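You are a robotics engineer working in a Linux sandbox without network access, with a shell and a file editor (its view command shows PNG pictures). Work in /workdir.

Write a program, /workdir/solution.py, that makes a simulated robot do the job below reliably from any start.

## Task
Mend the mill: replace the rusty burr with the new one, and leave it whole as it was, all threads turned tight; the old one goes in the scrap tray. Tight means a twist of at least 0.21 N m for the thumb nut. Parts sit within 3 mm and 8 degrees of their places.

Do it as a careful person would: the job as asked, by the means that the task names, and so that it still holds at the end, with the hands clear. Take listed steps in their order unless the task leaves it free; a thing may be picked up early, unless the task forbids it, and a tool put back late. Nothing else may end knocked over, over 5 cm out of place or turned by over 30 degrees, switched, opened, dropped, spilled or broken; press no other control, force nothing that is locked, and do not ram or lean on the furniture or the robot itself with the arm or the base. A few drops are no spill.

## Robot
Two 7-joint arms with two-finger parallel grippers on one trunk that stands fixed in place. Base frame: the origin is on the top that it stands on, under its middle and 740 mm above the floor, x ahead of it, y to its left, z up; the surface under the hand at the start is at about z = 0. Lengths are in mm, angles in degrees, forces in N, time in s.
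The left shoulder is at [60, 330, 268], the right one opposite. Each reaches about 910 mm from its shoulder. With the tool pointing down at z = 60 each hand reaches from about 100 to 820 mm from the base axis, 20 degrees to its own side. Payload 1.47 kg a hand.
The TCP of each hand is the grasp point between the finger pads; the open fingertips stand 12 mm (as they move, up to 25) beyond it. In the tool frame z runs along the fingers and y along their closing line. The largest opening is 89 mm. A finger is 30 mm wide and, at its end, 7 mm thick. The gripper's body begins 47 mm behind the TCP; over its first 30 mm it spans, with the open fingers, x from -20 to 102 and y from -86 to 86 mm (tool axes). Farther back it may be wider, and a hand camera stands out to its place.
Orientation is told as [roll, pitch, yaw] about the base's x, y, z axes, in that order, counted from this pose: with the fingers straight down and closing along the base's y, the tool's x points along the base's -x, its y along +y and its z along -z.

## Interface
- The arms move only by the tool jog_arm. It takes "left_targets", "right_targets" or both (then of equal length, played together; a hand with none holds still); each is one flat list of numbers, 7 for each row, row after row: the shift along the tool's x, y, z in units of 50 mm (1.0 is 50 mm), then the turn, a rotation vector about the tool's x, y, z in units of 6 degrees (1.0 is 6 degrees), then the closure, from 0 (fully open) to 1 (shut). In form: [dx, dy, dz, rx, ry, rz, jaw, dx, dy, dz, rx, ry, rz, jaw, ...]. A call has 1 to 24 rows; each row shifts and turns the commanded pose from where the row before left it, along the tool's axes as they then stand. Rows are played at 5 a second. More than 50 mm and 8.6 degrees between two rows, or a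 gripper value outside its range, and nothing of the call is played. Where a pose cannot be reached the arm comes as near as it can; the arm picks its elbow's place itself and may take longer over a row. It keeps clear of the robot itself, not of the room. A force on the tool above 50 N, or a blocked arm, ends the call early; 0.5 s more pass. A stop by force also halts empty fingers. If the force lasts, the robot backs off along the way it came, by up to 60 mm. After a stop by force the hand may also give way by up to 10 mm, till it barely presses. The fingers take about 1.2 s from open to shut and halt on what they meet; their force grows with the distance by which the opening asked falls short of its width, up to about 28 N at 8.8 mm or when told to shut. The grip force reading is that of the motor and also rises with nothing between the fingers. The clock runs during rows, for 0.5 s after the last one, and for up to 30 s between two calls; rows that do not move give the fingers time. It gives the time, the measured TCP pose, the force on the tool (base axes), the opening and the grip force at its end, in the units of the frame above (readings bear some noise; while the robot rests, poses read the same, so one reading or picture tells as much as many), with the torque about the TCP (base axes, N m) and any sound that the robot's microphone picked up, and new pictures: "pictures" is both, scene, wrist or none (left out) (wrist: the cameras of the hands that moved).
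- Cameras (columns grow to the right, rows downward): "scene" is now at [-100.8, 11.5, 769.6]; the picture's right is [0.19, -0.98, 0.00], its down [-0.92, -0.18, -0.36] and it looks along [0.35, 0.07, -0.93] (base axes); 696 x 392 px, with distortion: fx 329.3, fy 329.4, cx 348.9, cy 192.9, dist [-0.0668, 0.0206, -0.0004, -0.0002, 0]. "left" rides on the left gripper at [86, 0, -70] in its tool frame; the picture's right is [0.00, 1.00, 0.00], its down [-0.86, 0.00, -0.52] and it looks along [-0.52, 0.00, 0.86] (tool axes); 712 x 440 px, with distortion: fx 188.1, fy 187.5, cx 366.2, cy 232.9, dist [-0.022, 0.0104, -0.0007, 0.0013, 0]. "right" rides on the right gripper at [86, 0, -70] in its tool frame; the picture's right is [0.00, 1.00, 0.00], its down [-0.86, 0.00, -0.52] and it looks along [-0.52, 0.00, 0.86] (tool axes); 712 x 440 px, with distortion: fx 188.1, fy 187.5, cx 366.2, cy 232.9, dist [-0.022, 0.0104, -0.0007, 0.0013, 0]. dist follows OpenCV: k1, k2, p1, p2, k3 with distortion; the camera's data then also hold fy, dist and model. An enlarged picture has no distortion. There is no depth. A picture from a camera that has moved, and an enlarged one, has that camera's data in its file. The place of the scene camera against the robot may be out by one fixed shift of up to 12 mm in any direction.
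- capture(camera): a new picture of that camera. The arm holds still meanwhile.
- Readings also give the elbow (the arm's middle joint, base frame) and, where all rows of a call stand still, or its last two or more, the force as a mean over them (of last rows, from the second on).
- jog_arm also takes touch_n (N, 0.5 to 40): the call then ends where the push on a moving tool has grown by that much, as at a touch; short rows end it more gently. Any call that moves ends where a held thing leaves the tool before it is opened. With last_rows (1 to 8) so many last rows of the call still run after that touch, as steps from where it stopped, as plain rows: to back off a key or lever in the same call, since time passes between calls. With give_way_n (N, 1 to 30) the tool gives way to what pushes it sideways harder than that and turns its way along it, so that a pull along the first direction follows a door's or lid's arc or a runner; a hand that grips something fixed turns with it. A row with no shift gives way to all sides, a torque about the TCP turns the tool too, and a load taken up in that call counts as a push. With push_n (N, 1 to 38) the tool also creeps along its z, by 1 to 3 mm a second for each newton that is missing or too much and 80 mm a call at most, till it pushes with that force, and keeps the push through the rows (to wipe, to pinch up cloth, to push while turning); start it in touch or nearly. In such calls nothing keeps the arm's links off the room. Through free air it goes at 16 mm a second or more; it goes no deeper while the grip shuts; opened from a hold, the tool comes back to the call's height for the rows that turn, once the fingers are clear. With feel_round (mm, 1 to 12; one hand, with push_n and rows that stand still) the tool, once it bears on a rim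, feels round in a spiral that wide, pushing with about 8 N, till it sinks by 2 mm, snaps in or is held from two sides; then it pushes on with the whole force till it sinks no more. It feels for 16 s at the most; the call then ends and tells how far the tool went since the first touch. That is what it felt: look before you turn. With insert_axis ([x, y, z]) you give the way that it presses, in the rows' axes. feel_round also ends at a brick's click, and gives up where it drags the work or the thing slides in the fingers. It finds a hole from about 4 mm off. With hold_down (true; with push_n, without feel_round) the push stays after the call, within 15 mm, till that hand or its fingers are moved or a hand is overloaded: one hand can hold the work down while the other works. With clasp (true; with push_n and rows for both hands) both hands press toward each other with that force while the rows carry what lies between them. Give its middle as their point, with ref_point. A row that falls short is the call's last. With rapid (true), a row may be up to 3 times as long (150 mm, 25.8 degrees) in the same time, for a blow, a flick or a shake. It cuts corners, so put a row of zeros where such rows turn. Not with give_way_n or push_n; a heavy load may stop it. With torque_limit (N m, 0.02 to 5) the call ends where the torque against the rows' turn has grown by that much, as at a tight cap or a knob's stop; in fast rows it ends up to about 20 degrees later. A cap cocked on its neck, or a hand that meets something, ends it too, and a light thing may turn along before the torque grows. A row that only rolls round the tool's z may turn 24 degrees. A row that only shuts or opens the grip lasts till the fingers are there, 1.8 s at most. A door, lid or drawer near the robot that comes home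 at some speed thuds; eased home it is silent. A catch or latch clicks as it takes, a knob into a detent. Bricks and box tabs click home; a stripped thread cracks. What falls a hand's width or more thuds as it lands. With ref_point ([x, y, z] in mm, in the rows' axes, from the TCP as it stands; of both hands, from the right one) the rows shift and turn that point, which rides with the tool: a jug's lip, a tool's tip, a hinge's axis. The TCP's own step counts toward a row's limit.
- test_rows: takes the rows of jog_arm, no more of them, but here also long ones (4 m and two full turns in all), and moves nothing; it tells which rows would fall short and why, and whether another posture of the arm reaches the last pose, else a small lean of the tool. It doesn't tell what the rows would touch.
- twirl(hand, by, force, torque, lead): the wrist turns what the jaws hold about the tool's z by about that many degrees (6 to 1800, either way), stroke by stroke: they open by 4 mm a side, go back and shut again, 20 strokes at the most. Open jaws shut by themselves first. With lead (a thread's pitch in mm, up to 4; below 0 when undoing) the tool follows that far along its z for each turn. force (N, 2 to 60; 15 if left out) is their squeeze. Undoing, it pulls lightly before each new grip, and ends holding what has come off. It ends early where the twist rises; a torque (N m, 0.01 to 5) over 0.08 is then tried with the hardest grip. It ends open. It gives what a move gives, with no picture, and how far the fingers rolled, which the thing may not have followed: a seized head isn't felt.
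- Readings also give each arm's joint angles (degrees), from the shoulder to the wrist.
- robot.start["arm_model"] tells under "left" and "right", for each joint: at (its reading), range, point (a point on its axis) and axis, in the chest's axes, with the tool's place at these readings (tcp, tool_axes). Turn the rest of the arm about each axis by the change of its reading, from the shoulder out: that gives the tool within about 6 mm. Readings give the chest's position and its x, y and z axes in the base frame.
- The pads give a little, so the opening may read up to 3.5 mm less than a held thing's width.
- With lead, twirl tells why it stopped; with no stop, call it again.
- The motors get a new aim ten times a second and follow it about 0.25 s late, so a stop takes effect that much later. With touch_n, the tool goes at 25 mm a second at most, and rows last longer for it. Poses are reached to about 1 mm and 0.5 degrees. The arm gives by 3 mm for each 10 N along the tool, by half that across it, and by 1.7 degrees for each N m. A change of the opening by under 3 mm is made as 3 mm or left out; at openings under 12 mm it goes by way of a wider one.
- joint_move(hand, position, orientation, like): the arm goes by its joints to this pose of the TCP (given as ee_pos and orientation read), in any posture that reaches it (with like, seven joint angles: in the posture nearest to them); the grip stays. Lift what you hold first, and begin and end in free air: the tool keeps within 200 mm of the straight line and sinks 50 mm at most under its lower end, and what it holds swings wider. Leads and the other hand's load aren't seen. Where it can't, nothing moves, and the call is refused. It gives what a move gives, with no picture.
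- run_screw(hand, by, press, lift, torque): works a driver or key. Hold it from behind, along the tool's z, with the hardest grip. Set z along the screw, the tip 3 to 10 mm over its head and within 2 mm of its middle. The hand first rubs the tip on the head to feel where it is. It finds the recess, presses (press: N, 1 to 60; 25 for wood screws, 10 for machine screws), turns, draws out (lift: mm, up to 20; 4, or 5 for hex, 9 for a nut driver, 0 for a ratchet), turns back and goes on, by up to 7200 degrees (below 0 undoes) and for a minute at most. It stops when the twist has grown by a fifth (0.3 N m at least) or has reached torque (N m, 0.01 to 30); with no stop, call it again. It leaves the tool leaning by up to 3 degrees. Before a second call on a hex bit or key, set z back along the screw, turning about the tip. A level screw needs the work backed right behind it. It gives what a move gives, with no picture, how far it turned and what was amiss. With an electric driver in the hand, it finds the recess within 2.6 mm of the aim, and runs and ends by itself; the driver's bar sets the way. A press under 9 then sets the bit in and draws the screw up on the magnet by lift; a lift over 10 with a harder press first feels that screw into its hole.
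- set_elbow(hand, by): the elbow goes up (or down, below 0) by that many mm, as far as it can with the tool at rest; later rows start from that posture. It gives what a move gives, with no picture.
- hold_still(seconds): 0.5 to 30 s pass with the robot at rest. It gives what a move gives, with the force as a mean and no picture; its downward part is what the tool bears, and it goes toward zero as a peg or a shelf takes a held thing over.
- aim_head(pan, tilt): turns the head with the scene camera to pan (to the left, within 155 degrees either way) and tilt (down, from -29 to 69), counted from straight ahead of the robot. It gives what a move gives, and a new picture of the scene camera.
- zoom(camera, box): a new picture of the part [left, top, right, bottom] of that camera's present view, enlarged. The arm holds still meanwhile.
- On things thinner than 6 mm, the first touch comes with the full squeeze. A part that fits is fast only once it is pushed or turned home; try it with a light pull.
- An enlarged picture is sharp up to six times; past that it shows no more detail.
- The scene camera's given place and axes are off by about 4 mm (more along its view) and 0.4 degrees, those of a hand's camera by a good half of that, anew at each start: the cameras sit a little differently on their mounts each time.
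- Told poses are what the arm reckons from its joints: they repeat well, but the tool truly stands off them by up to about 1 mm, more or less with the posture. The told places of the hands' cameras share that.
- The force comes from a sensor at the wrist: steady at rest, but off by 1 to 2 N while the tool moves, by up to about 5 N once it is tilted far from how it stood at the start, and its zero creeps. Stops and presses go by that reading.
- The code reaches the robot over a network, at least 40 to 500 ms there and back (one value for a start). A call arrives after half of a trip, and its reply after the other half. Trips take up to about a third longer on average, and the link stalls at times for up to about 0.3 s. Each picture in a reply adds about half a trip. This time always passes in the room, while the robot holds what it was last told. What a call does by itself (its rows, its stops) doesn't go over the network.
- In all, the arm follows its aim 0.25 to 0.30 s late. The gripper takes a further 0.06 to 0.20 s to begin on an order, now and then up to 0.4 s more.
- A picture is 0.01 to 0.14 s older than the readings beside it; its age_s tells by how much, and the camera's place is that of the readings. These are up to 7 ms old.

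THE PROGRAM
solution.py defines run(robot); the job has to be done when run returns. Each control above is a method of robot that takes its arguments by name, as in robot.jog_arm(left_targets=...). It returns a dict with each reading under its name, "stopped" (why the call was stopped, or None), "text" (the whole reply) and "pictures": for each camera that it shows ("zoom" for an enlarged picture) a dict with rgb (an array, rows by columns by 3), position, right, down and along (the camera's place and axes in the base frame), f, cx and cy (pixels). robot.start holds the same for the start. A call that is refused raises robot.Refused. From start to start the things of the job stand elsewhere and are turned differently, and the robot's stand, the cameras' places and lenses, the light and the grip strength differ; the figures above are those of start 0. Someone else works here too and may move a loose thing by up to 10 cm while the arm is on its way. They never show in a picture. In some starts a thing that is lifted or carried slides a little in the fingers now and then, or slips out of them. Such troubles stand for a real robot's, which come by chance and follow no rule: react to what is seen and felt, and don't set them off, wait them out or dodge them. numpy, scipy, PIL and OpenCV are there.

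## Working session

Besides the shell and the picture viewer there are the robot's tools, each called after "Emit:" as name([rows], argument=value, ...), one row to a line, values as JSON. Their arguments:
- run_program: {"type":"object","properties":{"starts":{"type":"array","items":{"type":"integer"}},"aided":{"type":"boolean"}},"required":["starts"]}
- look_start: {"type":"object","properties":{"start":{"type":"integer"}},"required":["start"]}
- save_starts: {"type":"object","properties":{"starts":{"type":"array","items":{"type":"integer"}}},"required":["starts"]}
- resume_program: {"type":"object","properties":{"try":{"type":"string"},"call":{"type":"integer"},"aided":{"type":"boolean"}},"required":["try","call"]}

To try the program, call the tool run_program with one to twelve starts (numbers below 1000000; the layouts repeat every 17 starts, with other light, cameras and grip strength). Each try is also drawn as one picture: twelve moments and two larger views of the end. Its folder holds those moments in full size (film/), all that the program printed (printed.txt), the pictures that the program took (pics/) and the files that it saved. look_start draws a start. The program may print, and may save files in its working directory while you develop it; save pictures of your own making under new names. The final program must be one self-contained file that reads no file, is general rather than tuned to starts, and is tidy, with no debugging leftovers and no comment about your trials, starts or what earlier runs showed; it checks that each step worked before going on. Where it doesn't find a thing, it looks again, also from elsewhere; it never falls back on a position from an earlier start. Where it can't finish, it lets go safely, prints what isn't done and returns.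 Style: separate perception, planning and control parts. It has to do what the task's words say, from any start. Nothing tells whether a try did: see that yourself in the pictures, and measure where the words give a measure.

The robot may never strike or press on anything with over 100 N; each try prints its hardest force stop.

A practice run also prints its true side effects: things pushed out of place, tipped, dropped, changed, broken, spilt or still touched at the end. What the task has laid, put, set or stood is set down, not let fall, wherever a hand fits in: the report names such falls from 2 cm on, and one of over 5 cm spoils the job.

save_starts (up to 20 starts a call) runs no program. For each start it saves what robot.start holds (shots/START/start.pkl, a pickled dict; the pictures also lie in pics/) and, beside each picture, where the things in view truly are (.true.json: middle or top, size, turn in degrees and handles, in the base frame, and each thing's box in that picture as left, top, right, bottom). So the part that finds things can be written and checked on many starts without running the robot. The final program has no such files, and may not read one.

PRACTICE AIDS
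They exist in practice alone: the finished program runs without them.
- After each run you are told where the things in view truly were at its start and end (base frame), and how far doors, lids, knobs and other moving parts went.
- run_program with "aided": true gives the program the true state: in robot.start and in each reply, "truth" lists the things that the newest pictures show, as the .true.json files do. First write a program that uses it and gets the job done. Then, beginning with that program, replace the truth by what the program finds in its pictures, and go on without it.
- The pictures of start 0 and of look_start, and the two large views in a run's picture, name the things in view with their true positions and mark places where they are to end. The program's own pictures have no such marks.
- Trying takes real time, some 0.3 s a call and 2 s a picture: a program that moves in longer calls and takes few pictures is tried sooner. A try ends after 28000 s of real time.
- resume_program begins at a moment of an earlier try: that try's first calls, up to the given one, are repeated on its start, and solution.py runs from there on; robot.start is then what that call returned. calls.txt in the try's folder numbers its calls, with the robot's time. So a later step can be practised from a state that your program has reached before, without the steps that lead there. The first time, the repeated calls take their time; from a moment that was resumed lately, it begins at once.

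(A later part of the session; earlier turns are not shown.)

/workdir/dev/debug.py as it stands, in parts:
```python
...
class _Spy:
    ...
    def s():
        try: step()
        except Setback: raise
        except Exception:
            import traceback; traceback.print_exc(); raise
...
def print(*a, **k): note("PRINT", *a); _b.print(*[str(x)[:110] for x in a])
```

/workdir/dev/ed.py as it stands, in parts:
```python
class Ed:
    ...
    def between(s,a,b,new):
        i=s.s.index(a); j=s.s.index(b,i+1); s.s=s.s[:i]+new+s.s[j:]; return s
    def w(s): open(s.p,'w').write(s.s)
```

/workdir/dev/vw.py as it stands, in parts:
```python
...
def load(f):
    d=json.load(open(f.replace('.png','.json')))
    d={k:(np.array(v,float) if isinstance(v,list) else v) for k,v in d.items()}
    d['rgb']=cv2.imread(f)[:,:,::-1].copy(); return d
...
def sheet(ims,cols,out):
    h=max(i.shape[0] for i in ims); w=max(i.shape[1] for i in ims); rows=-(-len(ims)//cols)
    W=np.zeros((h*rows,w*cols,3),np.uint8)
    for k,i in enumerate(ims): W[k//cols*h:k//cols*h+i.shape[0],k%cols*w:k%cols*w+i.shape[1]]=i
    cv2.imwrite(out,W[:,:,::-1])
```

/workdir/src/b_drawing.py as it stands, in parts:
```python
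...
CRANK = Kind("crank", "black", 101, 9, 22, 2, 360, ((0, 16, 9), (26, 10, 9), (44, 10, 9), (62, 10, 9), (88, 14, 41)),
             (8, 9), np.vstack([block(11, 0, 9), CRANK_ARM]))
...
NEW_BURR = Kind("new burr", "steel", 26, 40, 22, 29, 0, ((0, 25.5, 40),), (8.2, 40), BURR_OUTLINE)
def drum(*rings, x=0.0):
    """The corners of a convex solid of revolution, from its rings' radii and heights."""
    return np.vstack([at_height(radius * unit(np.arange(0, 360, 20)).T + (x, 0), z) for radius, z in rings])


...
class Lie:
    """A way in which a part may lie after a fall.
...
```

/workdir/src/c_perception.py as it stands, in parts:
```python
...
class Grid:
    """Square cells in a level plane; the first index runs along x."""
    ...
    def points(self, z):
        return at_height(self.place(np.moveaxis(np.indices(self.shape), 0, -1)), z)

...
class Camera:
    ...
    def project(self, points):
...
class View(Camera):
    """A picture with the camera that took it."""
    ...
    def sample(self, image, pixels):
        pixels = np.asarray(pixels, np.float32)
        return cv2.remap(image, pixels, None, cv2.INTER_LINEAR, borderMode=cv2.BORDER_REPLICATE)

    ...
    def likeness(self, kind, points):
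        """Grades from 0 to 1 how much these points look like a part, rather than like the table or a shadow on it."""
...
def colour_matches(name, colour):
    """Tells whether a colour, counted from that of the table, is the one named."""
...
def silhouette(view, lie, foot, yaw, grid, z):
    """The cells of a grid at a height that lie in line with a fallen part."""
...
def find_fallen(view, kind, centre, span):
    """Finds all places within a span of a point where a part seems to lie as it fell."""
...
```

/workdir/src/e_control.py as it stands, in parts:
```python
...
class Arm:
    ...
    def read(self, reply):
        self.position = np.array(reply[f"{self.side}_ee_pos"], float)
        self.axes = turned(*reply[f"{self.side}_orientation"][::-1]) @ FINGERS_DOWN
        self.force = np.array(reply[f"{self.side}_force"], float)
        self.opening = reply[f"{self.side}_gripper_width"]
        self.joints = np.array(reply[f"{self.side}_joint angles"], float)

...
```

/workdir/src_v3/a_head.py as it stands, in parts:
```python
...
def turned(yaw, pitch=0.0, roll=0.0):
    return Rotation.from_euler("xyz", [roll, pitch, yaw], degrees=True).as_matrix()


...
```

```bash
cd /workdir; cat dev/debug.py dev/build.sh dev/resume.sh dev/st.py dev/ed.py; echo ------; cat dev/t17.py; echo -----; cat dev/vw.py; echo ----; cat dev/h_tip.py; ls runs | tail -30
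```

```text
# ---- development only
np.set_printoptions(precision=2, suppress=True, linewidth=200)
_T = [0.0]
def _f(x):
    if isinstance(x, (float, np.floating)): return f"{x:.2f}"
    if isinstance(x, (list, tuple)): return "(" + " ".join(map(_f, x)) + ")"
    return str(x)
def note(*a): print(f"[{_T[0]:.0f} c{_N[0]}]", *map(_f, a))
_N = [0]
class _Spy:
    def __init__(s, r): s._r = r
    def __getattr__(s, k):
        v = getattr(s._r, k)
        if k in ("start", "Refused"): return v
        def call(**kw):
            _N[0] += 1
            try: out = v(**kw)
            except s._r.Refused as e:
                note("REFUSED", k, str(e)[:200]); raise
            _T[0] = out.get("time", _T[0])
            if k == "test_rows" and "fall short" in out["text"]: note("  test:", out["text"][:150])
            if k != "test_rows":
                extra = [t for t in out["text"].split("\n") if any(w in t for w in ("sound", "heard", "thud", "click", "crack", "out of reach"))]
                if extra: note("  !!", extra)
                if out["stopped"] and "asked" not in out["stopped"]: note("  STOP", out["stopped"])
            return out
        return call
_run = run
def run(robot): _run(_Spy(robot))

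import pickle as _pk, sys as _sys, types as _ty, io as _io
_KINDS = {k.name: k for k in (NUT, CRANK, COLLAR, HOPPER, BUSH, OLD_BURR, NEW_BURR)}
_CLS = {c.__name__: c for c in (Arm, Reach, Part, Bench, Sighting, Camera, View)}
_LIES = [l for ls in LIES.values() for l in ls] + [OVERTURNED[COLLAR], OVERTURNED[BUSH]]
def _enc(o):
    if isinstance(o, Lie): return ("__lie", _LIES.index(o))
    if isinstance(o, Kind): return ("__kind", o.name)
    if type(o).__name__ in _CLS: return ("__obj", type(o).__name__, {k: _enc(v) for k, v in vars(o).items() if k != "robot"})
    if isinstance(o, dict): return ("__dict", type(o) is Counter, [(_enc(k), _enc(v)) for k, v in o.items()])
    if isinstance(o, (list, tuple)): return ("__seq", isinstance(o, tuple), [_enc(v) for v in o])
    return o
def _dec(o):
    if not isinstance(o, tuple): return o
    if o[0] == "__kind": return _KINDS[o[1]]
    if o[0] == "__lie": return _LIES[o[1]]
    if o[0] == "__obj":
        x = object.__new__(_CLS[o[1]]); o[1] == "Part" and setattr(x, "bumps", []); x.__dict__.update({k: _dec(v) for k, v in o[2].items()}); return x
    if o[0] == "__dict":
        d = {_dec(k): _dec(v) for k, v in o[2]}; return Counter(d) if o[1] else d
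    s = [_dec(v) for v in o[2]]; return tuple(s) if o[1] else s
def checkpoint(job):
    st = dict(arms=job.arms, arm=job.arms.index(job.arm), worker=job.arms.index(job.worker), balks=job.balks, bench=job.bench,
              stroke=job.stroke, left=len(job.steps), n=_N[0])
    _pk.dump(_enc(st), open(f"state_{_N[0]}.pkl", "wb"))
    note("== next:", job.steps[0][0] if job.steps else "end")
def restored(robot, blob):
    st = _dec(_pk.loads(blob)); robot = _Spy(robot); _N[0] = st["n"]
    class R: start = dict(pictures={})
    A = Arm.__init__; Arm.__init__ = lambda *a: None
    job = Repair(R); Arm.__init__ = A
    job.robot, job.arms = robot, st["arms"]
    for a in job.arms: a.robot = robot
    job.arm, job.worker = job.arms[st["arm"]], job.arms[st["worker"]]
    job.balks, job.bench, job.stroke = st["balks"], st["bench"], st["stroke"]
    job.steps = job.steps[len(job.steps) - st["left"]:]
    return job
_persist = Repair.persist
def _p(self, step):
    def s():
        try: step()
        except Setback: raise
        except Exception:
            import traceback; traceback.print_exc(); raise
    return _persist(self, s)
Repair.persist = _p
def true(job, name):
    r = job.robot._r.capture(camera="scene") if False else job.robot.capture(camera=job.arm.side)
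    t = r.get("truth") or []
    t = t.get("things", t) if isinstance(t, dict) else t
    return next((x for x in t if x.get("name") == name), None)
import builtins as _b
_LOG = []
def note(*a): _LOG.append(f"[{_T[0]:.0f} c{_N[0]}] " + " ".join(map(_f, a))); open("log.txt", "a").write(_LOG[-1] + "\n")
def print(*a, **k): note("PRINT", *a); _b.print(*[str(x)[:110] for x in a])
#!/bin/bash
# build.sh [extra dev files...]
cd /workdir; cat src/*.py dev/debug.py "$@" > solution.py; python3 dev/lint.py; python3 -c "import ast;ast.parse(open('/workdir/solution.py').read())"; wc -l solution.py
#!/bin/bash
# resume.sh runs/X/state_N.pkl [extra.py defining go(job)]
cd /workdir; python3 - "$@" <<'P'
import sys,base64,zlib
b=base64.b85encode(zlib.compress(open(sys.argv[1],'rb').read())).decode()
x=open(sys.argv[2]).read() if len(sys.argv)>2 else 'def go(job): job.do()\n'
open('/tmp/res.py','w').write(f"import base64,zlib\n_B={b!r}\n{x}\ndef run(robot): go(restored(robot, zlib.decompress(base64.b85decode(_B))))\n")
P
dev/build.sh /tmp/res.py
from src import *
import pickle
exec(source('f')+open('/workdir/dev/debug.py').read().split('import builtins')[0])
def state(f): return _dec(pickle.load(open(f,'rb')))
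class Ed:
    def __init__(s,p): s.p='/workdir/src/'+p; s.s=open(s.p).read()
    def r(s,a,b):
        assert s.s.count(a)==1,(s.s.count(a),a[:80]); s.s=s.s.replace(a,b); return s
    def between(s,a,b,new):
        i=s.s.index(a); j=s.s.index(b,i+1); s.s=s.s[:i]+new+s.s[j:]; return s
    def w(s): open(s.p,'w').write(s.s)
------
exec(open('st.py').read())
from vw import load,sheet
print({k.name:[round(leaning_height(l)) for l in ls if l.tipped] for k,ls in LIES.items()}, [round(leaning_height(l)) for l in OVERTURNED.values()])
ims=[]
for n in (288,292,296,303,304,312,317,322):
    v=View(load(f'../runs/037_start3/pics/{n}_zoom.png'))
    g=Grid((449,348),(569,468),0.5); c,sh=v.colours(g.points(12)); c=c-v.table_colour
    if sh.mean()<0.5: continue
    ims+=[v.sample(v.rgb,v.project(g.points(12))).astype(np.uint8)]+[cv2.applyColorMap(np.clip(128+c[...,i]*k,0,255).astype(np.uint8),cv2.COLORMAP_JET)[...,::-1] for i,k in ((0,128),(1,400),(2,800))]
sheet(ims,8,'/tmp/a.png')
-----
import numpy as np, cv2, json, glob
def load(f):
    d=json.load(open(f.replace('.png','.json')))
    d={k:(np.array(v,float) if isinstance(v,list) else v) for k,v in d.items()}
    d['rgb']=cv2.imread(f)[:,:,::-1].copy(); return d
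def proj(c,P):
    d=np.asarray(P,float)-c['position']; w=d@c['along']
    x=d@c['right']/w; y=d@c['down']/w
    if 'dist' in c:
        k1,k2,p1,p2,k3=c['dist']; r2=x*x+y*y; g=1+k1*r2+k2*r2*r2+k3*r2**3
        x,y=x*g+2*p1*x*y+p2*(r2+2*x*x), y*g+p1*(r2+2*y*y)+2*p2*x*y
    return np.stack([c['f']*x+c['cx'],c.get('fy',c['f'])*y+c['cy']],-1)
def rect(c,xy,z,half,n=640,gamma=0.6,grid=5):
    t=(np.arange(n)-(n-1)/2)*2*half/n
    X,Y=np.meshgrid(xy[0]+t,xy[1]-t)
    uv=proj(c,np.stack([X,Y,np.full_like(X,z)],-1)).astype(np.float32)
    im=cv2.remap(c['rgb'],uv[...,0],uv[...,1],cv2.INTER_CUBIC)
    im=(255*(im/255.)**gamma).astype(np.uint8)
    for k in range(-int(half//grid),int(half//grid)+1):
        u=int(round((n-1)/2+k*grid*n/2/half)); L=14 if k%2==0 else 7
        cv2.line(im,(u,0),(u,L),(255,0,0)); cv2.line(im,(0,u),(L,u),(255,0,0))
        for j in range(-int(half//grid),int(half//grid)+1):
            v=int(round((n-1)/2+j*grid*n/2/half)); cv2.circle(im,(u,v),1 if (k or j) else 3,(0,255,255),-1)
    return im
def sheet(ims,cols,out):
    h=max(i.shape[0] for i in ims); w=max(i.shape[1] for i in ims); rows=-(-len(ims)//cols)
    W=np.zeros((h*rows,w*cols,3),np.uint8)
    for k,i in enumerate(ims): W[k//cols*h:k//cols*h+i.shape[0],k%cols*w:k%cols*w+i.shape[1]]=i
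    cv2.imwrite(out,W[:,:,::-1])
----
def wrist(arm):
    r = arm.reach; m = r.model
    points = np.array([*m["point"], m["tcp"]], float); axes = np.array(m["axis"], float)
    for i, change in enumerate(np.radians(np.subtract(arm.joints, m["at"]))):
        turn = Rotation.from_rotvec(axes[i] * change / np.linalg.norm(axes[i])).as_matrix().T
        points[i + 1:] = (points[i + 1:] - points[i]) @ turn + points[i]; axes[i + 1:] = axes[i + 1:] @ turn
    return points[[3, 5, 6]] + r.chest
_rel = Repair.release
def rel(self, part, place, z):
    if place == "lost":
        note("wrist", *wrist(self.arm)); self.robot.aim_head(pan=float(np.clip(bearing(self.arm.position + (100, 0, 0)), -60, 60)), tilt=69); self.robot.capture(camera=self.arm.side)
    _rel(self, part, place, z)
Repair.release = rel
_park = Repair.park
_dropped = set()
def drop(self, part, taker=None):
    if part.kind in _dropped or part.kind not in DROPS: return _park(self, part, taker)
    _dropped.add(part.kind)
    arm = self.arm
    goal = parking_stances(self.bench, arm.reach, part, arm.stance, arm.reach)[0]
    h = self.bench.safe_height() + part.grip_offset[2]
    arm.to_height(h); self.use(arm, goal)
    path = routes(self.bench, arm.reach, arm.stance, np.array([*goal[:2], h, goal[3]]), hand_discs(part.kind.width, part))[0]
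    rows = arm.rows(path, 28, 8); arm.jaw = 1 - (part.kind.width + 10) / 88.8
    k = 1 + (int(self.robot.start["right_ee_pos"][0]) + len(part.kind.name)) % 4
    for r in rows[-k:]: r[6] = arm.jaw
    try: arm.play(rows)
    except Setback: pass
    arm.rest(2)
    part.foot, part.place = arm.position + arm.axes @ part.grip_offset, "lost"
    note("DROPPED", part.kind.name, part.foot)
Repair.park = drop
DROPS = (CRANK,)
def closeup(job, part):
    job.reach_for(job.arm, part); job.look_between_fingers(part); v = job.arm.look(part.foot + (0, 0, part.kind.top), 22)
    note("CLOSEUP", part.kind.name, part.foot, part.yaw)
def flip(job, kind):
    part = job.bench.parts[kind]
    if kind is not NUT: closeup(job, part)
    part.lie = OVERTURNED[kind]; job.take_fallen(part)
    job.persist(lambda: job.bring(kind, "table"))
    closeup(job, part)
def run(robot):
    job = Repair(_Spy(robot)); s = job.steps
    job.steps = s[:3] + [("flip", partial(flip, job, NUT))] + s[3:5] + [("flip", partial(flip, job, COLLAR))] + s[5:7] + [("flip", partial(flip, job, BUSH))]
    job.do()
028_start5
028_start7
029_start7
030_start7
031_start7
032_start5
033_start10
033_start11
033_start12
033_start13
033_start14
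033_start9
034_start0
034_start12
034_start2
034_start4
034_start6
034_start7
035_start0
035_start12
035_start2
036_start0
036_start4
036_start8
037_start1
037_start14
037_start15
037_start16
037_start3
037_start8
```

```bash
cd /workdir/dev; python3 t17.py; cat t9.py; cat src.py
```

```text
{'thumb nut': [25, 25], 'crank': [33, 33], 'notched collar': [25], 'bush': [25], 'rusty burr': [58], 'new burr': [58]} [25, 25, 25]
from src import *
exec(source('c'))
from vw import load, sheet
import re
def note(*a): pass
names={'thumb nut':NUT,'mill crank':CRANK,'notched collar':COLLAR,'brass bush':BUSH}
tot=0
for st in (0,2,4,6,7,12):
    d=f'/workdir/runs/034_start{st}'
    pics=[f for f in sorted(glob.glob(d+'/pics/*zoom.png')) if int(f.split('/')[-1][:3])>100]
    drops=[l for l in open(d+'/printed.txt') if l.startswith('DROP')]
    for i,l in enumerate(drops):
        m=re.match(r'DROP (\D+) \d.*\(\[(.*?)\]',l)
        if not m or m[1] not in names: continue
        kind=names[m[1]]; c=np.array(eval(m[2]))
        for f in pics[i:]:
            v=View(load(f))
            if not v.shows(v.project(c+np.array([[25,25,0],[-25,25,0],[25,-25,0],[-25,-25,0]])*(1.5 if kind is CRANK else .6))).all(): continue
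            t=time.time()
            ctr=at_height(c+(20,-30,0),0)
            up=find_part(v,kind,ctr,130); fs=sorted(find_fallen(v,kind,ctr,130),key=lambda s:-s.support)
            ex=''
            if kind is NUT:
                a=fit_outline(v,NUT.outline,Sighting(at_height(c,0),0)); b=fit_outline(v,OVERTURNED_NUT_OUTLINE,Sighting(at_height(c,0),0)); ex=f'up {a.support:.2f} down {b.support:.2f}'
            print(st,f[-12:-9],kind.name,c[2],'| up',up and (round(up.support,2),round(distance(up.foot,c))),'|',[(LIES[kind].index(s.lie),round(float(s.support),2),round(distance(s.foot,c)),int(s.yaw)) for s in fs[:3]],ex,f'{time.time()-t:.1f}s')
import sys,glob; sys.path.insert(0,'/workdir/dev')
import time
def source(upto='z'): return ''.join(open(f).read() for f in sorted(glob.glob('/workdir/src/*.py')) if f.split('/')[-1][0]<=upto)
```

View /tmp/a.png

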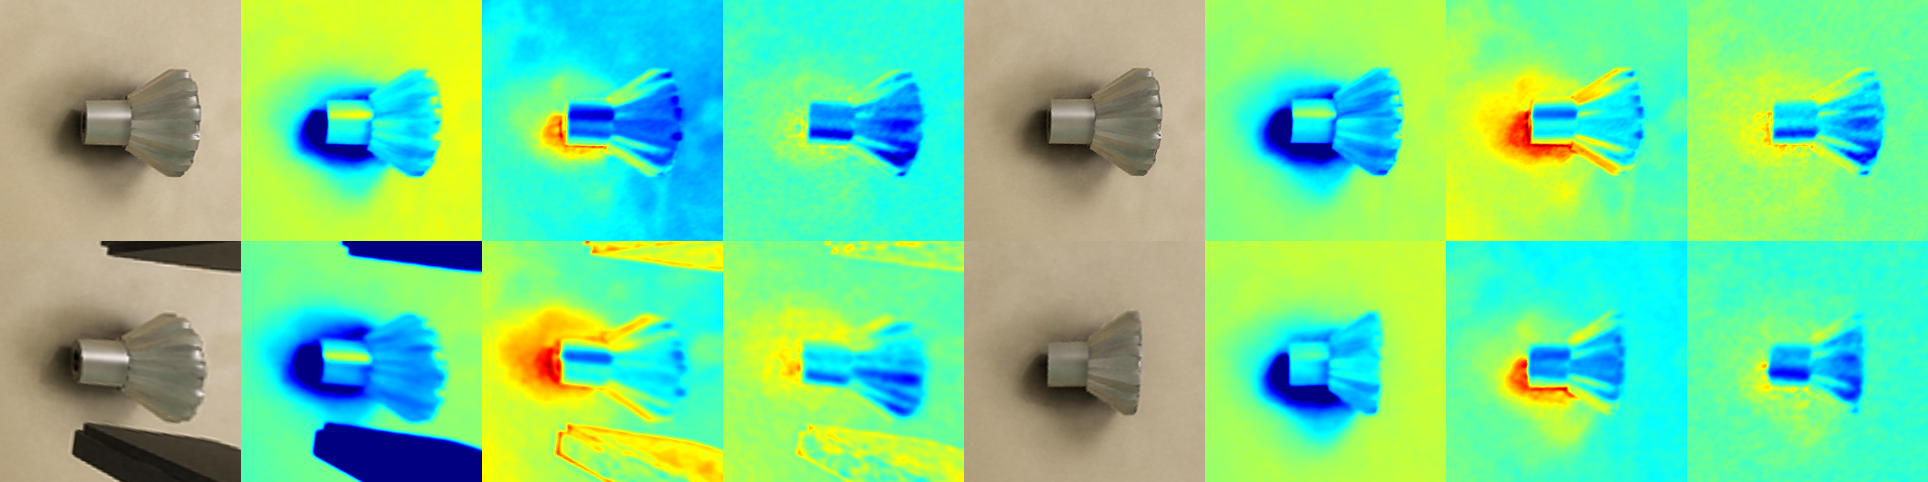

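```bash
cd /workdir/dev; python3 - <<'E'
from ed import Ed
Ed('c_perception.py').between('    def likeness(self, kind, points):','def colour_matches','''    def likeness(self, kind, points):
        """Grades from 0 to 1 how much these points look like a part, rather than like the table or a shadow on it."""
        colours, shown = self.colours(points)
        bare = shown & colour_matches("table", colours - self.table_colour)
        table = np.median(colours[bare], axis=0) if bare.any() else self.table_colour
        light, warmth, redness = np.moveaxis(colours - table, -1, 0)
        grade = {"brass": (warmth - redness - 0.15) / 0.2,
                 "black": (-light - 0.9) / 0.7,
                 "steel": np.minimum((-redness - 0.01) / 0.03, np.minimum(-light / 0.2, (light + 1.2) / 0.3)),
                 "rust": np.minimum((redness - 0.06) / 0.1, (warmth - redness) / 0.08)}[kind.colour]
        if kind is CRANK:
            grade = np.maximum(grade, (redness - 0.08) / 0.12)
        return (np.clip(grade, 0, 1) * shown).astype(np.float32)


''').w()
E
cat > t18.py <<'E'
exec(open('st.py').read())
from vw import load,sheet
ims=[]
for n in (288,292,296,303,304,312,317,322):
    v=View(load(f'../runs/037_start3/pics/{n}_zoom.png'))
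    g=Grid((449,348),(569,468),0.5); c,sh=v.colours(g.points(12))
    if sh.mean()<0.5: continue
    fs=sorted(find_fallen(v,NEW_BURR,np.array([480,380,0.]),140),key=lambda s:-s.support)
    print(n,[(s.foot.round(1),s.yaw,round(float(s.support),2)) for s in fs[:3]])
    im=v.sample(v.rgb,v.project(g.points(12))).astype(np.uint8).copy()
    if fs:
        m=silhouette(v,fs[0].lie,fs[0].foot,fs[0].yaw,g,12).astype(np.uint8)
        im[(cv2.dilate(m,np.ones((3,3)))-m)>0]=(255,0,0)
    ims+=[im,np.repeat((v.likeness(NEW_BURR,g.points(12))*255).astype(np.uint8)[...,None],3,2)]
sheet([cv2.resize(i,None,fx=1.6,fy=1.6) for i in ims],4,'/tmp/a.png')
E
python3 t18.py
```

```text
288 [(array([510.8, 413.8,   0. ]), np.float64(88.0), 0.59)]
292 [(array([510.2, 412.6,   0. ]), np.float64(88.0), 0.58)]
296 [(array([511.4, 409. ,   0. ]), np.float64(94.0), 0.56)]
317 [(array([511.4, 411.4,   0. ]), np.float64(88.0), 0.61)]
```

View /tmp/a.png

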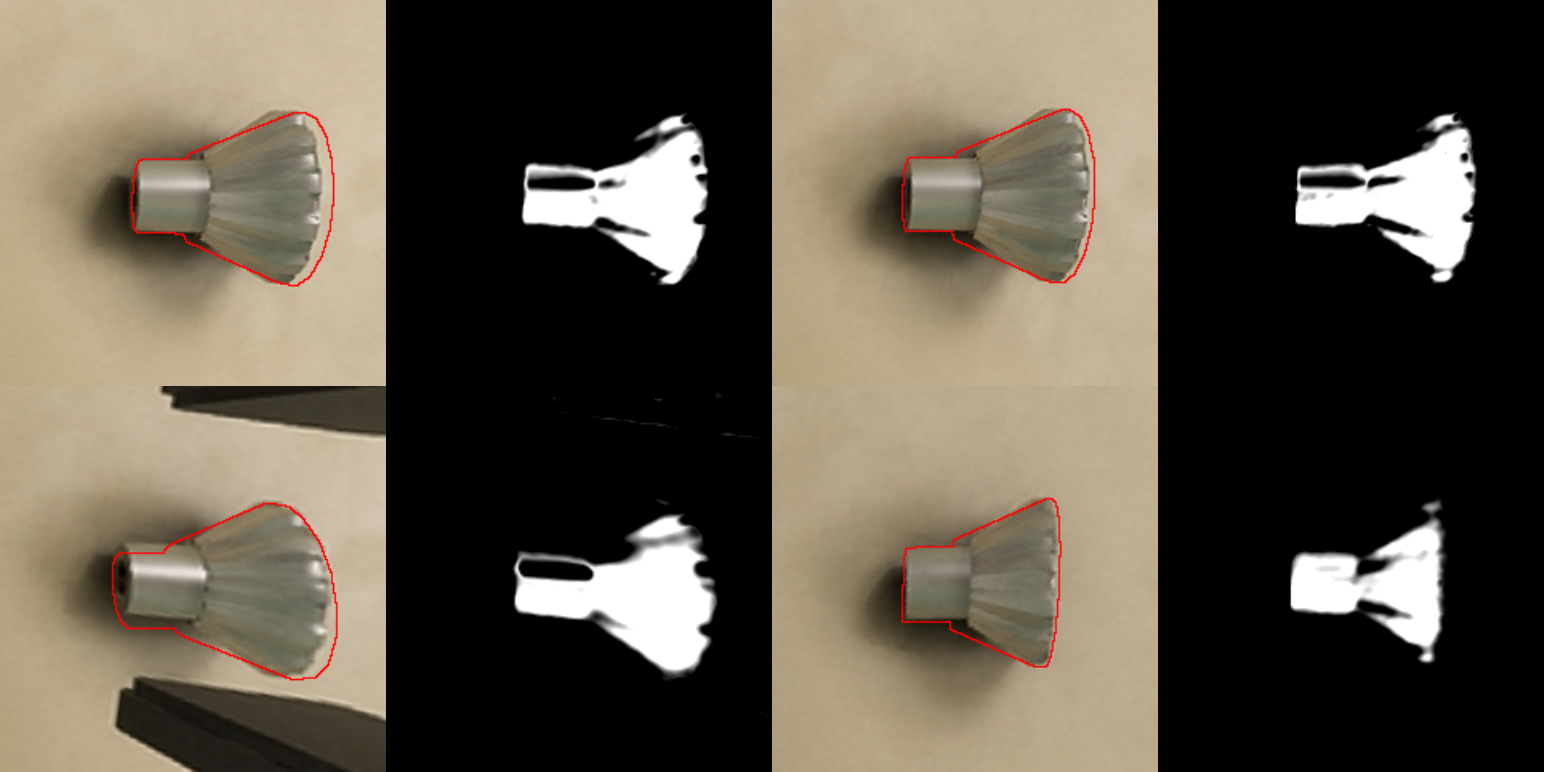

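```bash
cd /workdir/dev; cat > t19.py <<'E'
exec(open('st.py').read())
from vw import load,sheet
from scipy.optimize import minimize
g=Grid((449,348),(569,468),0.5)
V=[View(load(f'../runs/037_start3/pics/{n}_zoom.png')) for n in (288,292,296,317)]
L=[v.likeness(NEW_BURR,g.points(12)) for v in V]
def mk(p):
    return Lie([drum((p[0],0),(p[1],p[2])),drum((11,p[2]),(11,40))],turned(0,-p[3]),360,[(-28,0,22)])
def cost(p):
    lie=mk(p); c=0
    for i,(v,l) in enumerate(zip(V,L)):
        m=silhouette(v,lie,np.array([p[4]+(p[7] if i==3 else 0),p[5]+(p[8] if i==3 else 0),0]),p[6],g,12); m=cv2.GaussianBlur(m,(0,0),1)
        c+=(m*(1-l)*0.35+(1-m)*l).sum()
    return c
p0=np.array([24.5,11.5,22,110,510,411,90,0,0.])
r=minimize(cost,p0,method='Nelder-Mead',options=dict(initial_simplex=np.vstack([p0,p0+np.diag([1,1,2,4,1,2,3,1,1])]),maxfev=1200))
print(r.x.round(1),r.fun,cost(p0))
p=r.x; lie=mk(p); ims=[]
for i,v in enumerate(V):
    im=v.sample(v.rgb,v.project(g.points(12))).astype(np.uint8).copy()
    m=silhouette(v,lie,np.array([p[4]+(p[7] if i==3 else 0),p[5]+(p[8] if i==3 else 0),0]),p[6],g,12).astype(np.uint8)
    im[(cv2.dilate(m,np.ones((3,3)))-m)>0]=(255,0,0); ims.append(im)
sheet([cv2.resize(i,None,fx=1.6,fy=1.6) for i in ims],4,'/tmp/a.png')
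E
python3 t19.py; grep -n "new burr" ../runs/037_start3/*.txt | grep -v log.txt | cut -c1-300 | tail -5
```

```text
[ 24.4  10.2  18.2 113.9 511.3 411.8  88.9   0.8   0.4] 3417.74365234375 4065.763
../runs/037_start3/printed.txt:9:Not done: put on the new burr; put on the bush; put on the hopper; put on the notched collar; put on the crank
```

View /tmp/a.png

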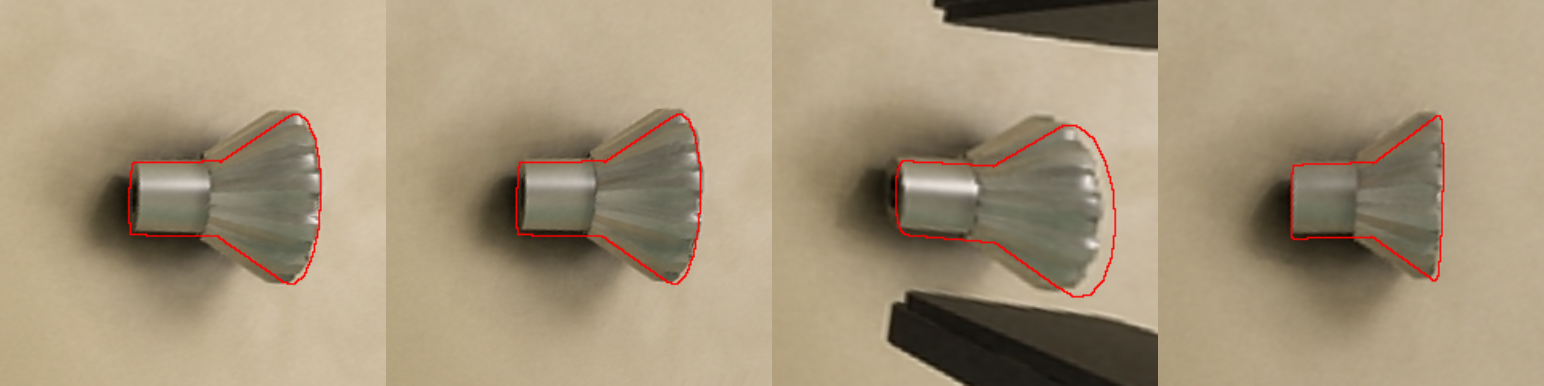

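```bash
cd /workdir/dev; python3 - <<'E'
from ed import Ed
Ed('b_drawing.py').r('[drum((25, 0), (25, 1.5), (13.5, 26)), drum((11, 26), (11, 40))]','[drum((24.5, 0), (11, 20)), drum((11, 20), (11, 40))]').r('[(-28, 0, 22)]','[(-24, 0, 22)]').w()
Ed('c_perception.py').r('> 500)\n\n\n\ndef signed','> 500)\n\n\ndef signed').w()
E
python3 t18.py; cd ..; dev/build.sh | grep -v "unused local"
```

```text
288 [(array([510.8, 410.8,   0. ]), np.float64(88.0), 0.67)]
292 [(array([510.8, 412.6,   0. ]), np.float64(90.0), 0.63)]
296 [(array([511.4, 407.8,   0. ]), np.float64(92.0), 0.63)]
317 [(array([510.8, 411.4,   0. ]), np.float64(88.0), 0.69)]
unused top: ['CRANK_SOLIDS', 'restored', 'true']
unused methods: []
1837 solution.py
```

Emit:
run_program(starts=[3,15,16,11], aided=true)

```text
start 3: the program ran to its end; ended at 1018 s after 678 calls; force stops 0; side effects: none; picture: runs/038_start3/film.png
truly, at the start (base frame, mm): new burr middle [479.0, 273.0, 20.0], turned 60.0 degrees; brass hopper middle [150.0, 62.0, 68.0], turned -135.0 degrees; notched collar middle [150.0, 62.0, 96.0], turned -135.0 degrees; mill crank middle [118.0, 30.0, 121.0], turned -135.0 degrees; thumb nut middle [150.0, 62.0, 118.0], turned -135.0 degrees; rusty burr middle [150.0, 62.0, 46.0], turned -135.0 degrees; scrap tray top [279.0, 200.0, 4.0], turned -46.0 degrees; leaflet middle [524.0, 65.0, 133.0], turned -141.0 degrees; scrap tray middle [279.0, 200.0, 13.0], turned -46.0 degrees
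truly, at the end (base frame, mm): new burr middle [150.0, 63.0, 46.0], turned -14.0 degrees; brass bush middle [150.0, 62.0, 74.0], turned -112.0 degrees; brass hopper middle [150.0, 62.0, 68.0], turned -136.0 degrees; notched collar middle [150.0, 62.0, 96.0], turned -138.0 degrees; mill crank middle [117.0, 32.0, 121.0], turned -137.0 degrees; thumb nut middle [150.0, 62.0, 118.0], turned -82.0 degrees; rusty burr middle [214.0, 578.0, 24.0], turned -99.0 degrees; scrap tray top [209.0, 584.0, 4.0], turned -46.0 degrees
Setback: stopped in row 12 (left hand): the held thing left the tool; the commanded pose is now the measured one
Setback: stopped in row 15 (left hand): the arm was blocked (forearm on something outside); the commanded pose is now t
Setback: the tray is not to be seen
Setback: the tray is not to be seen
Setback: the tray is not to be seen
Setback: the tray is not to be seen
Setback: the tray is not to be seen
Setback: the tray is not to be seen
Setback: the tray is not to be seen
Setback: the tray is not to be seen
Not done: check the tray

start 15: the program ran to its end; ended at 558 s after 323 calls; force stops 0; side effects: none; picture: runs/038_start15/film.png
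truly, at the start (base frame, mm): new burr middle [167.0, 118.0, 20.0], turned 39.0 degrees; brass hopper middle [212.0, -200.0, 68.0], turned -90.0 degrees; notched collar middle [212.0, -200.0, 96.0], turned -90.0 degrees; mill crank middle [212.0, -245.0, 121.0], turned -90.0 degrees; thumb nut middle [212.0, -200.0, 118.0], turned -90.0 degrees; rusty burr middle [212.0, -200.0, 46.0], turned -90.0 degrees; scrap tray top [140.0, -18.0, 4.0], turned -22.0 degrees; leaflet middle [501.0, 39.0, 133.0], turned -76.0 degrees; scrap tray middle [140.0, -18.0, 13.0], turned -22.0 degrees
truly, at the end (base frame, mm): new burr middle [212.0, -200.0, 46.0], turned -22.0 degrees; brass bush middle [212.0, -200.0, 74.0], turned -83.0 degrees; brass hopper middle [204.0, -396.0, 24.0], turned 177.0 degrees; notched collar middle [441.0, -320.0, 5.0], turned -112.0 degrees; mill crank middle [323.0, -326.0, 21.0], turned -145.0 degrees; thumb nut middle [300.0, -80.0, 8.0], turned 64.0 degrees; rusty burr middle [143.0, -17.0, 24.0], turned -88.0 degrees; scrap tray top [140.0, -18.0, 4.0], turned -22.0 degrees
Setback: stopped in row 12 (right hand): the held thing left the tool; the commanded pose is now the measured one
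Setback: the fingers touched something over the hopper
Setback: the right hand finds no way to its place for the hopper
Setback: the left hand finds no way to its place for the hopper
Setback: the right hand finds no way to its place for the hopper
Setback: the left hand finds no way to its place for the hopper
Setback: the right hand finds no way to its place for the hopper
Setback: the left hand finds no way to its place for the hopper
Setback: the right hand finds no way to its place for the hopper
Not done: put on the hopper; put on the notched collar; put on the crank; screw the thumb nut tight; check the

start 16: the program ran to its end; ended at 670 s after 422 calls; force stops 0; side effects: none; picture: runs/038_start16/film.png
truly, at the start (base frame, mm): new burr middle [266.0, -172.0, 20.0], turned 16.0 degrees; brass bush middle [212.0, -300.0, 74.0], turned -90.0 degrees; brass hopper middle [212.0, -300.0, 68.0], turned -90.0 degrees; notched collar middle [212.0, -300.0, 96.0], turned -90.0 degrees; mill crank middle [212.0, -345.0, 121.0], turned -90.0 degrees; thumb nut middle [212.0, -300.0, 118.0], turned -90.0 degrees; rusty burr middle [212.0, -300.0, 46.0], turned -90.0 degrees; scrap tray top [188.0, 94.0, 4.0], turned -89.0 degrees; leaflet middle [492.0, -125.0, 133.0], turned -98.0 degrees
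truly, at the end (base frame, mm): new burr middle [211.0, -300.0, 46.0], turned -44.0 degrees; brass bush middle [212.0, -300.0, 74.0], turned -90.0 degrees; brass hopper middle [212.0, -300.0, 68.0], turned -90.0 degrees; notched collar middle [212.0, -300.0, 96.0], turned -90.0 degrees; mill crank middle [211.0, -345.0, 121.0], turned -92.0 degrees; thumb nut middle [212.0, -300.0, 118.0], turned 108.0 degrees; rusty burr middle [198.0, 94.0, 24.0], turned -30.0 degrees; scrap tray top [188.0, 94.0, 4.0], turned -89.0 degrees; scrap tray middle [188.0, 94.0, 13.0], turned -89.0 degrees
The mill is mended.

start 11: the program ran to its end; ended at 864 s after 530 calls; force stops 0; side effects: none; picture: runs/038_start11/film.png
truly, at the start (base frame, mm): new burr middle [269.0, 389.0, 20.0], turned 144.0 degrees; brass hopper middle [150.0, 62.0, 68.0], turned -135.0 degrees; notched collar middle [150.0, 62.0, 96.0], turned -135.0 degrees; mill crank middle [118.0, 30.0, 121.0], turned -135.0 degrees; thumb nut middle [150.0, 62.0, 118.0], turned -135.0 degrees; rusty burr middle [150.0, 62.0, 46.0], turned -135.0 degrees; scrap tray top [250.0, 183.0, 4.0], turned -55.0 degrees; leaflet middle [500.0, 63.0, 133.0], turned -125.0 degrees; scrap tray middle [250.0, 183.0, 13.0], turned -55.0 degrees
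truly, at the end (base frame, mm): new burr middle [150.0, 62.0, 46.0], turned 159.0 degrees; brass bush middle [150.0, 62.0, 74.0], turned -142.0 degrees; brass hopper middle [150.0, 62.0, 68.0], turned -135.0 degrees; notched collar middle [150.0, 62.0, 96.0], turned -135.0 degrees; mill crank middle [118.0, 31.0, 121.0], turned -136.0 degrees; thumb nut middle [150.0, 62.0, 118.0], turned -81.0 degrees; rusty burr middle [252.0, 179.0, 24.0], turned -91.0 degrees; scrap tray top [250.0, 183.0, 4.0], turned -55.0 degrees; scrap tray middle [250.0, 183.0, 13.0], turned -55.0 degrees; leaflet middle [500.0, 63.0, 133.0], turned -125.0 degrees
Setback: stopped in row 8 (left hand): the held thing left the tool; the commanded pose is now the measured one
Setback: the crank did not go down on its seat
The mill is mended.
```

```bash
cd /workdir/runs; grep -v "twist\|carry\|between" 038_start3/log.txt | sed -n 1,200p | cut -c1-190 | awk 'NR>18' | head -90
```

```text
[298 c198]   test: left hand would fall short: row 9 (row 9: the arm would meet the robot's body; short by 16.0 mm and 2.0 degrees; another posture of the arm reaches th
[298 c199]   test: left hand would fall short: row 8 (row 8: the arm would meet the robot's body; short by 25.0 mm and 4.0 degrees; another posture of the arm reaches th
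[298 c200]   test: left hand would fall short: row 11 (row 11: the arm would meet the robot's body; short by 23.0 mm and 3.0 degrees; another posture of the arm reaches 
[311 c206] set down bush [400.18 320.02  27.7  178.3 ] True -0.20
[313 c207] == next: put the rusty burr in the tray
[327 c214] lift rusty burr [-0.41  0.84 54.2 ] -120.00
[339 c219] tray ([281.2 198.    0. ] 0.71)
[342 c223] tray ([280.8 199.2   0. ] 0.72)
[346 c225] set down rusty burr [281.98 198.52  58.2  150.  ] True 0.70
[347 c226] == next: put on the new burr
[355 c231] spot new burr ([478.91 273.14   0.  ] [-18.14  -0.78   0.  ] 0.00 1.00 None)
[367 c240] lift new burr [-0.31  0.1  53.9 ] -90.00
[375 c244] over new burr [0.31 0.91]
[382 c246] seat new burr True [0.31 0.71 0.2 ] [ 0.2  0.2 -1.3]
[384 c247] == next: put on the bush
[392 c253] spot bush ([400.92 319.7    0.  ] [0.35 0.03 0.  ] 0.00 0.95 None)
[404 c262] lift bush [-0.9   0.12 27.3 ] -120.00
[404 c263]   test: left hand would fall short: row 9, 10, 11, 12, 13, 14, 15, 16, 17, 18 (row 9: the arm would meet the robot's body; short by 10.0 mm and 2.0 degrees; a
[408 c265]   STOP stopped in row 12 (left hand): the held thing left the tool; the commanded pose is now the measured one
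[408 c265] PRINT Setback: stopped in row 12 (left hand): the held thing left the tool; the commanded pose is now the measured one
[409 c266] lost bush [323.19 208.07  54.39]
[414 c269]   !! (left hand out of reach, approached as far as the arm can: row 1)
[418 c274] spot bush ([394.19 246.67   0.  ] [ 71.    38.6  -54.39] 152.00 0.92 0)
[421 c278] spot bush ([393.99 247.07   0.  ] [-0.2  0.4  0. ] 150.00 0.88 0)
[434 c284] lift bush [-0.07  0.18 27.2 ] -90.00
[449 c291] set down bush [ 340.08 -199.82   27.2   177.84] True 0.10
[457 c298] spot bush ([ 340.28 -200.63    0.  ] [ 1.  -0.2  0. ] 86.00 0.91 0)
[470 c303] lift bush [-1.82 -1.09 30.92] 0.00
[484 c310]   STOP stopped in row 15 (left hand): the arm was blocked (forearm on something outside); the commanded pose is now the measured one
[484 c310] PRINT Setback: stopped in row 15 (left hand): the arm was blocked (forearm on something outside); the commanded pose is now the measured one
[498 c317] tipped [-16.7  38.7  14.  116.5 -28.8  92.8 175.4] [319.7 440.8  24. ] 25 [0.5 0.5 1. ]
[513 c328] spot bush ([303.32 447.7    0.  ] [ 9.59 -2.37  0.  ] 0.00 0.58 None)
[516 c332] spot bush ([303.72 447.5    0.  ] [ 0.41 -0.2   0.  ] 0.00 0.67 None)
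[537 c344] lift bush [-0.13  0.6  28.84] 0.00
[551 c351] tipped [-106.7  -40.1  125.3  151.6  -34.1   45.6  149.9] [320.  460.9  23.9] 25 [0.2 0.2 1.2]
[565 c362] spot bush ([317.23 476.17   0.  ] [  2.  -10.6   0. ] 98.00 0.88 0)
[568 c366] spot bush ([317.63 476.57   0.  ] [0.4 0.4 0. ] 100.00 0.90 0)
[580 c371] lift bush [-3.28  0.32 29.71] 0.00
[592 c378] tipped [-37.5  35.2  44.6 142.1 -76.5  92.2 175. ] [340.7 480.   24.1] 25 [ 0.1 -0.2  1.3]
[607 c389] spot bush ([336.05 496.11   0.  ] [ 1.09 -9.14  0.  ] 0.00 0.90 None)
[610 c393] spot bush ([335.83 495.96   0.  ] [-0.22 -0.15  0.  ] 0.00 0.96 None)
[623 c402] lift bush [ 0.23  0.11 27.  ] -120.00
[631 c406] over bush [1.03 0.24]
[637 c408] seat bush True [0.33 0.44 0.1 ] [-0.1  0.3  1.1]
[638 c409] == next: put on the hopper
[649 c416] spot hopper ([ 200.29 -241.11    0.  ] [ 0.53 -0.08  0.  ] 44.84 0.77 None)
[660 c425] lift hopper [-0.15  0.2  63.5 ] 0.14
[668 c429] over hopper [ 0.21 -0.46]
[674 c431] seat hopper True [ 0.41 -0.36 -0.  ] [-0.2  0.4  0.5]
[677 c434] bridge 0.36
[677 c434] align hopper -135.84 -0.76
[677 c434] == next: put on the notched collar
[687 c441] spot notched collar ([ 260.63 -139.84    0.  ] [0.32 0.2  0.  ] 24.18 0.65 None)
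[699 c450] lift notched collar [ 0.07  0.18 27.1 ] -29.90
[707 c454] over notched collar [-0.41 -0.46]
[711 c456] seat notched collar True [-0.31 -0.06  0.1 ] [-0.3  0.4  1.1]
[713 c459] align notched collar -135.23 -0.16
[713 c459] == next: put on the crank
[721 c466] spot crank ([ 140.28 -141.03    0.  ] [0.74 0.1  0.  ] 219.49 0.92 None)
[737 c475] lift crank [-1.29  0.08 27.5 ] 0.08
[745 c479] over crank [-0.02  0.87]
[749 c481] seat crank True [-0.12 -0.13 -0.2 ] [-0.1  0.7  1.1]
[750 c482] == next: screw the thumb nut tight
[758 c488] spot thumb nut ([200.   -80.78   0.  ] [-0.27 -0.22  0.  ] 0.00 0.82 None)
[771 c497] lift thumb nut [ 0.24  0.14 30.1 ] -10.81
[779 c501] over thumb nut [ 0.26 -0.1 ]
[782 c503] seat thumb nut True [0.26 0.2  0.2 ] [-0.1  0.2  1. ]
[946 c604] fastened ((109.66 0.89) (109.82 0.94) (109.38 0.96)) -1.67
[946 c604] == next: check the tray
[954 c609] tray None
[957 c612] tray None
[958 c613] PRINT Setback: the tray is not to be seen
[962 c618] tray None
[965 c621] tray None
[966 c622] PRINT Setback: the tray is not to be seen
[970 c627] tray None
[973 c630] tray None
[974 c631] PRINT Setback: the tray is not to be seen
[979 c636] tray None
[982 c639] tray None
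[983 c640] PRINT Setback: the tray is not to be seen
[987 c645] tray None
[990 c648] tray None
[991 c649] PRINT Setback: the tray is not to be seen
[995 c654] tray None
[998 c657] tray None
[999 c658] PRINT Setback: the tray is not to be seen
[1004 c663] tray None
[1006 c666] tray None
[1008 c667] PRINT Setback: the tray is not to be seen
```

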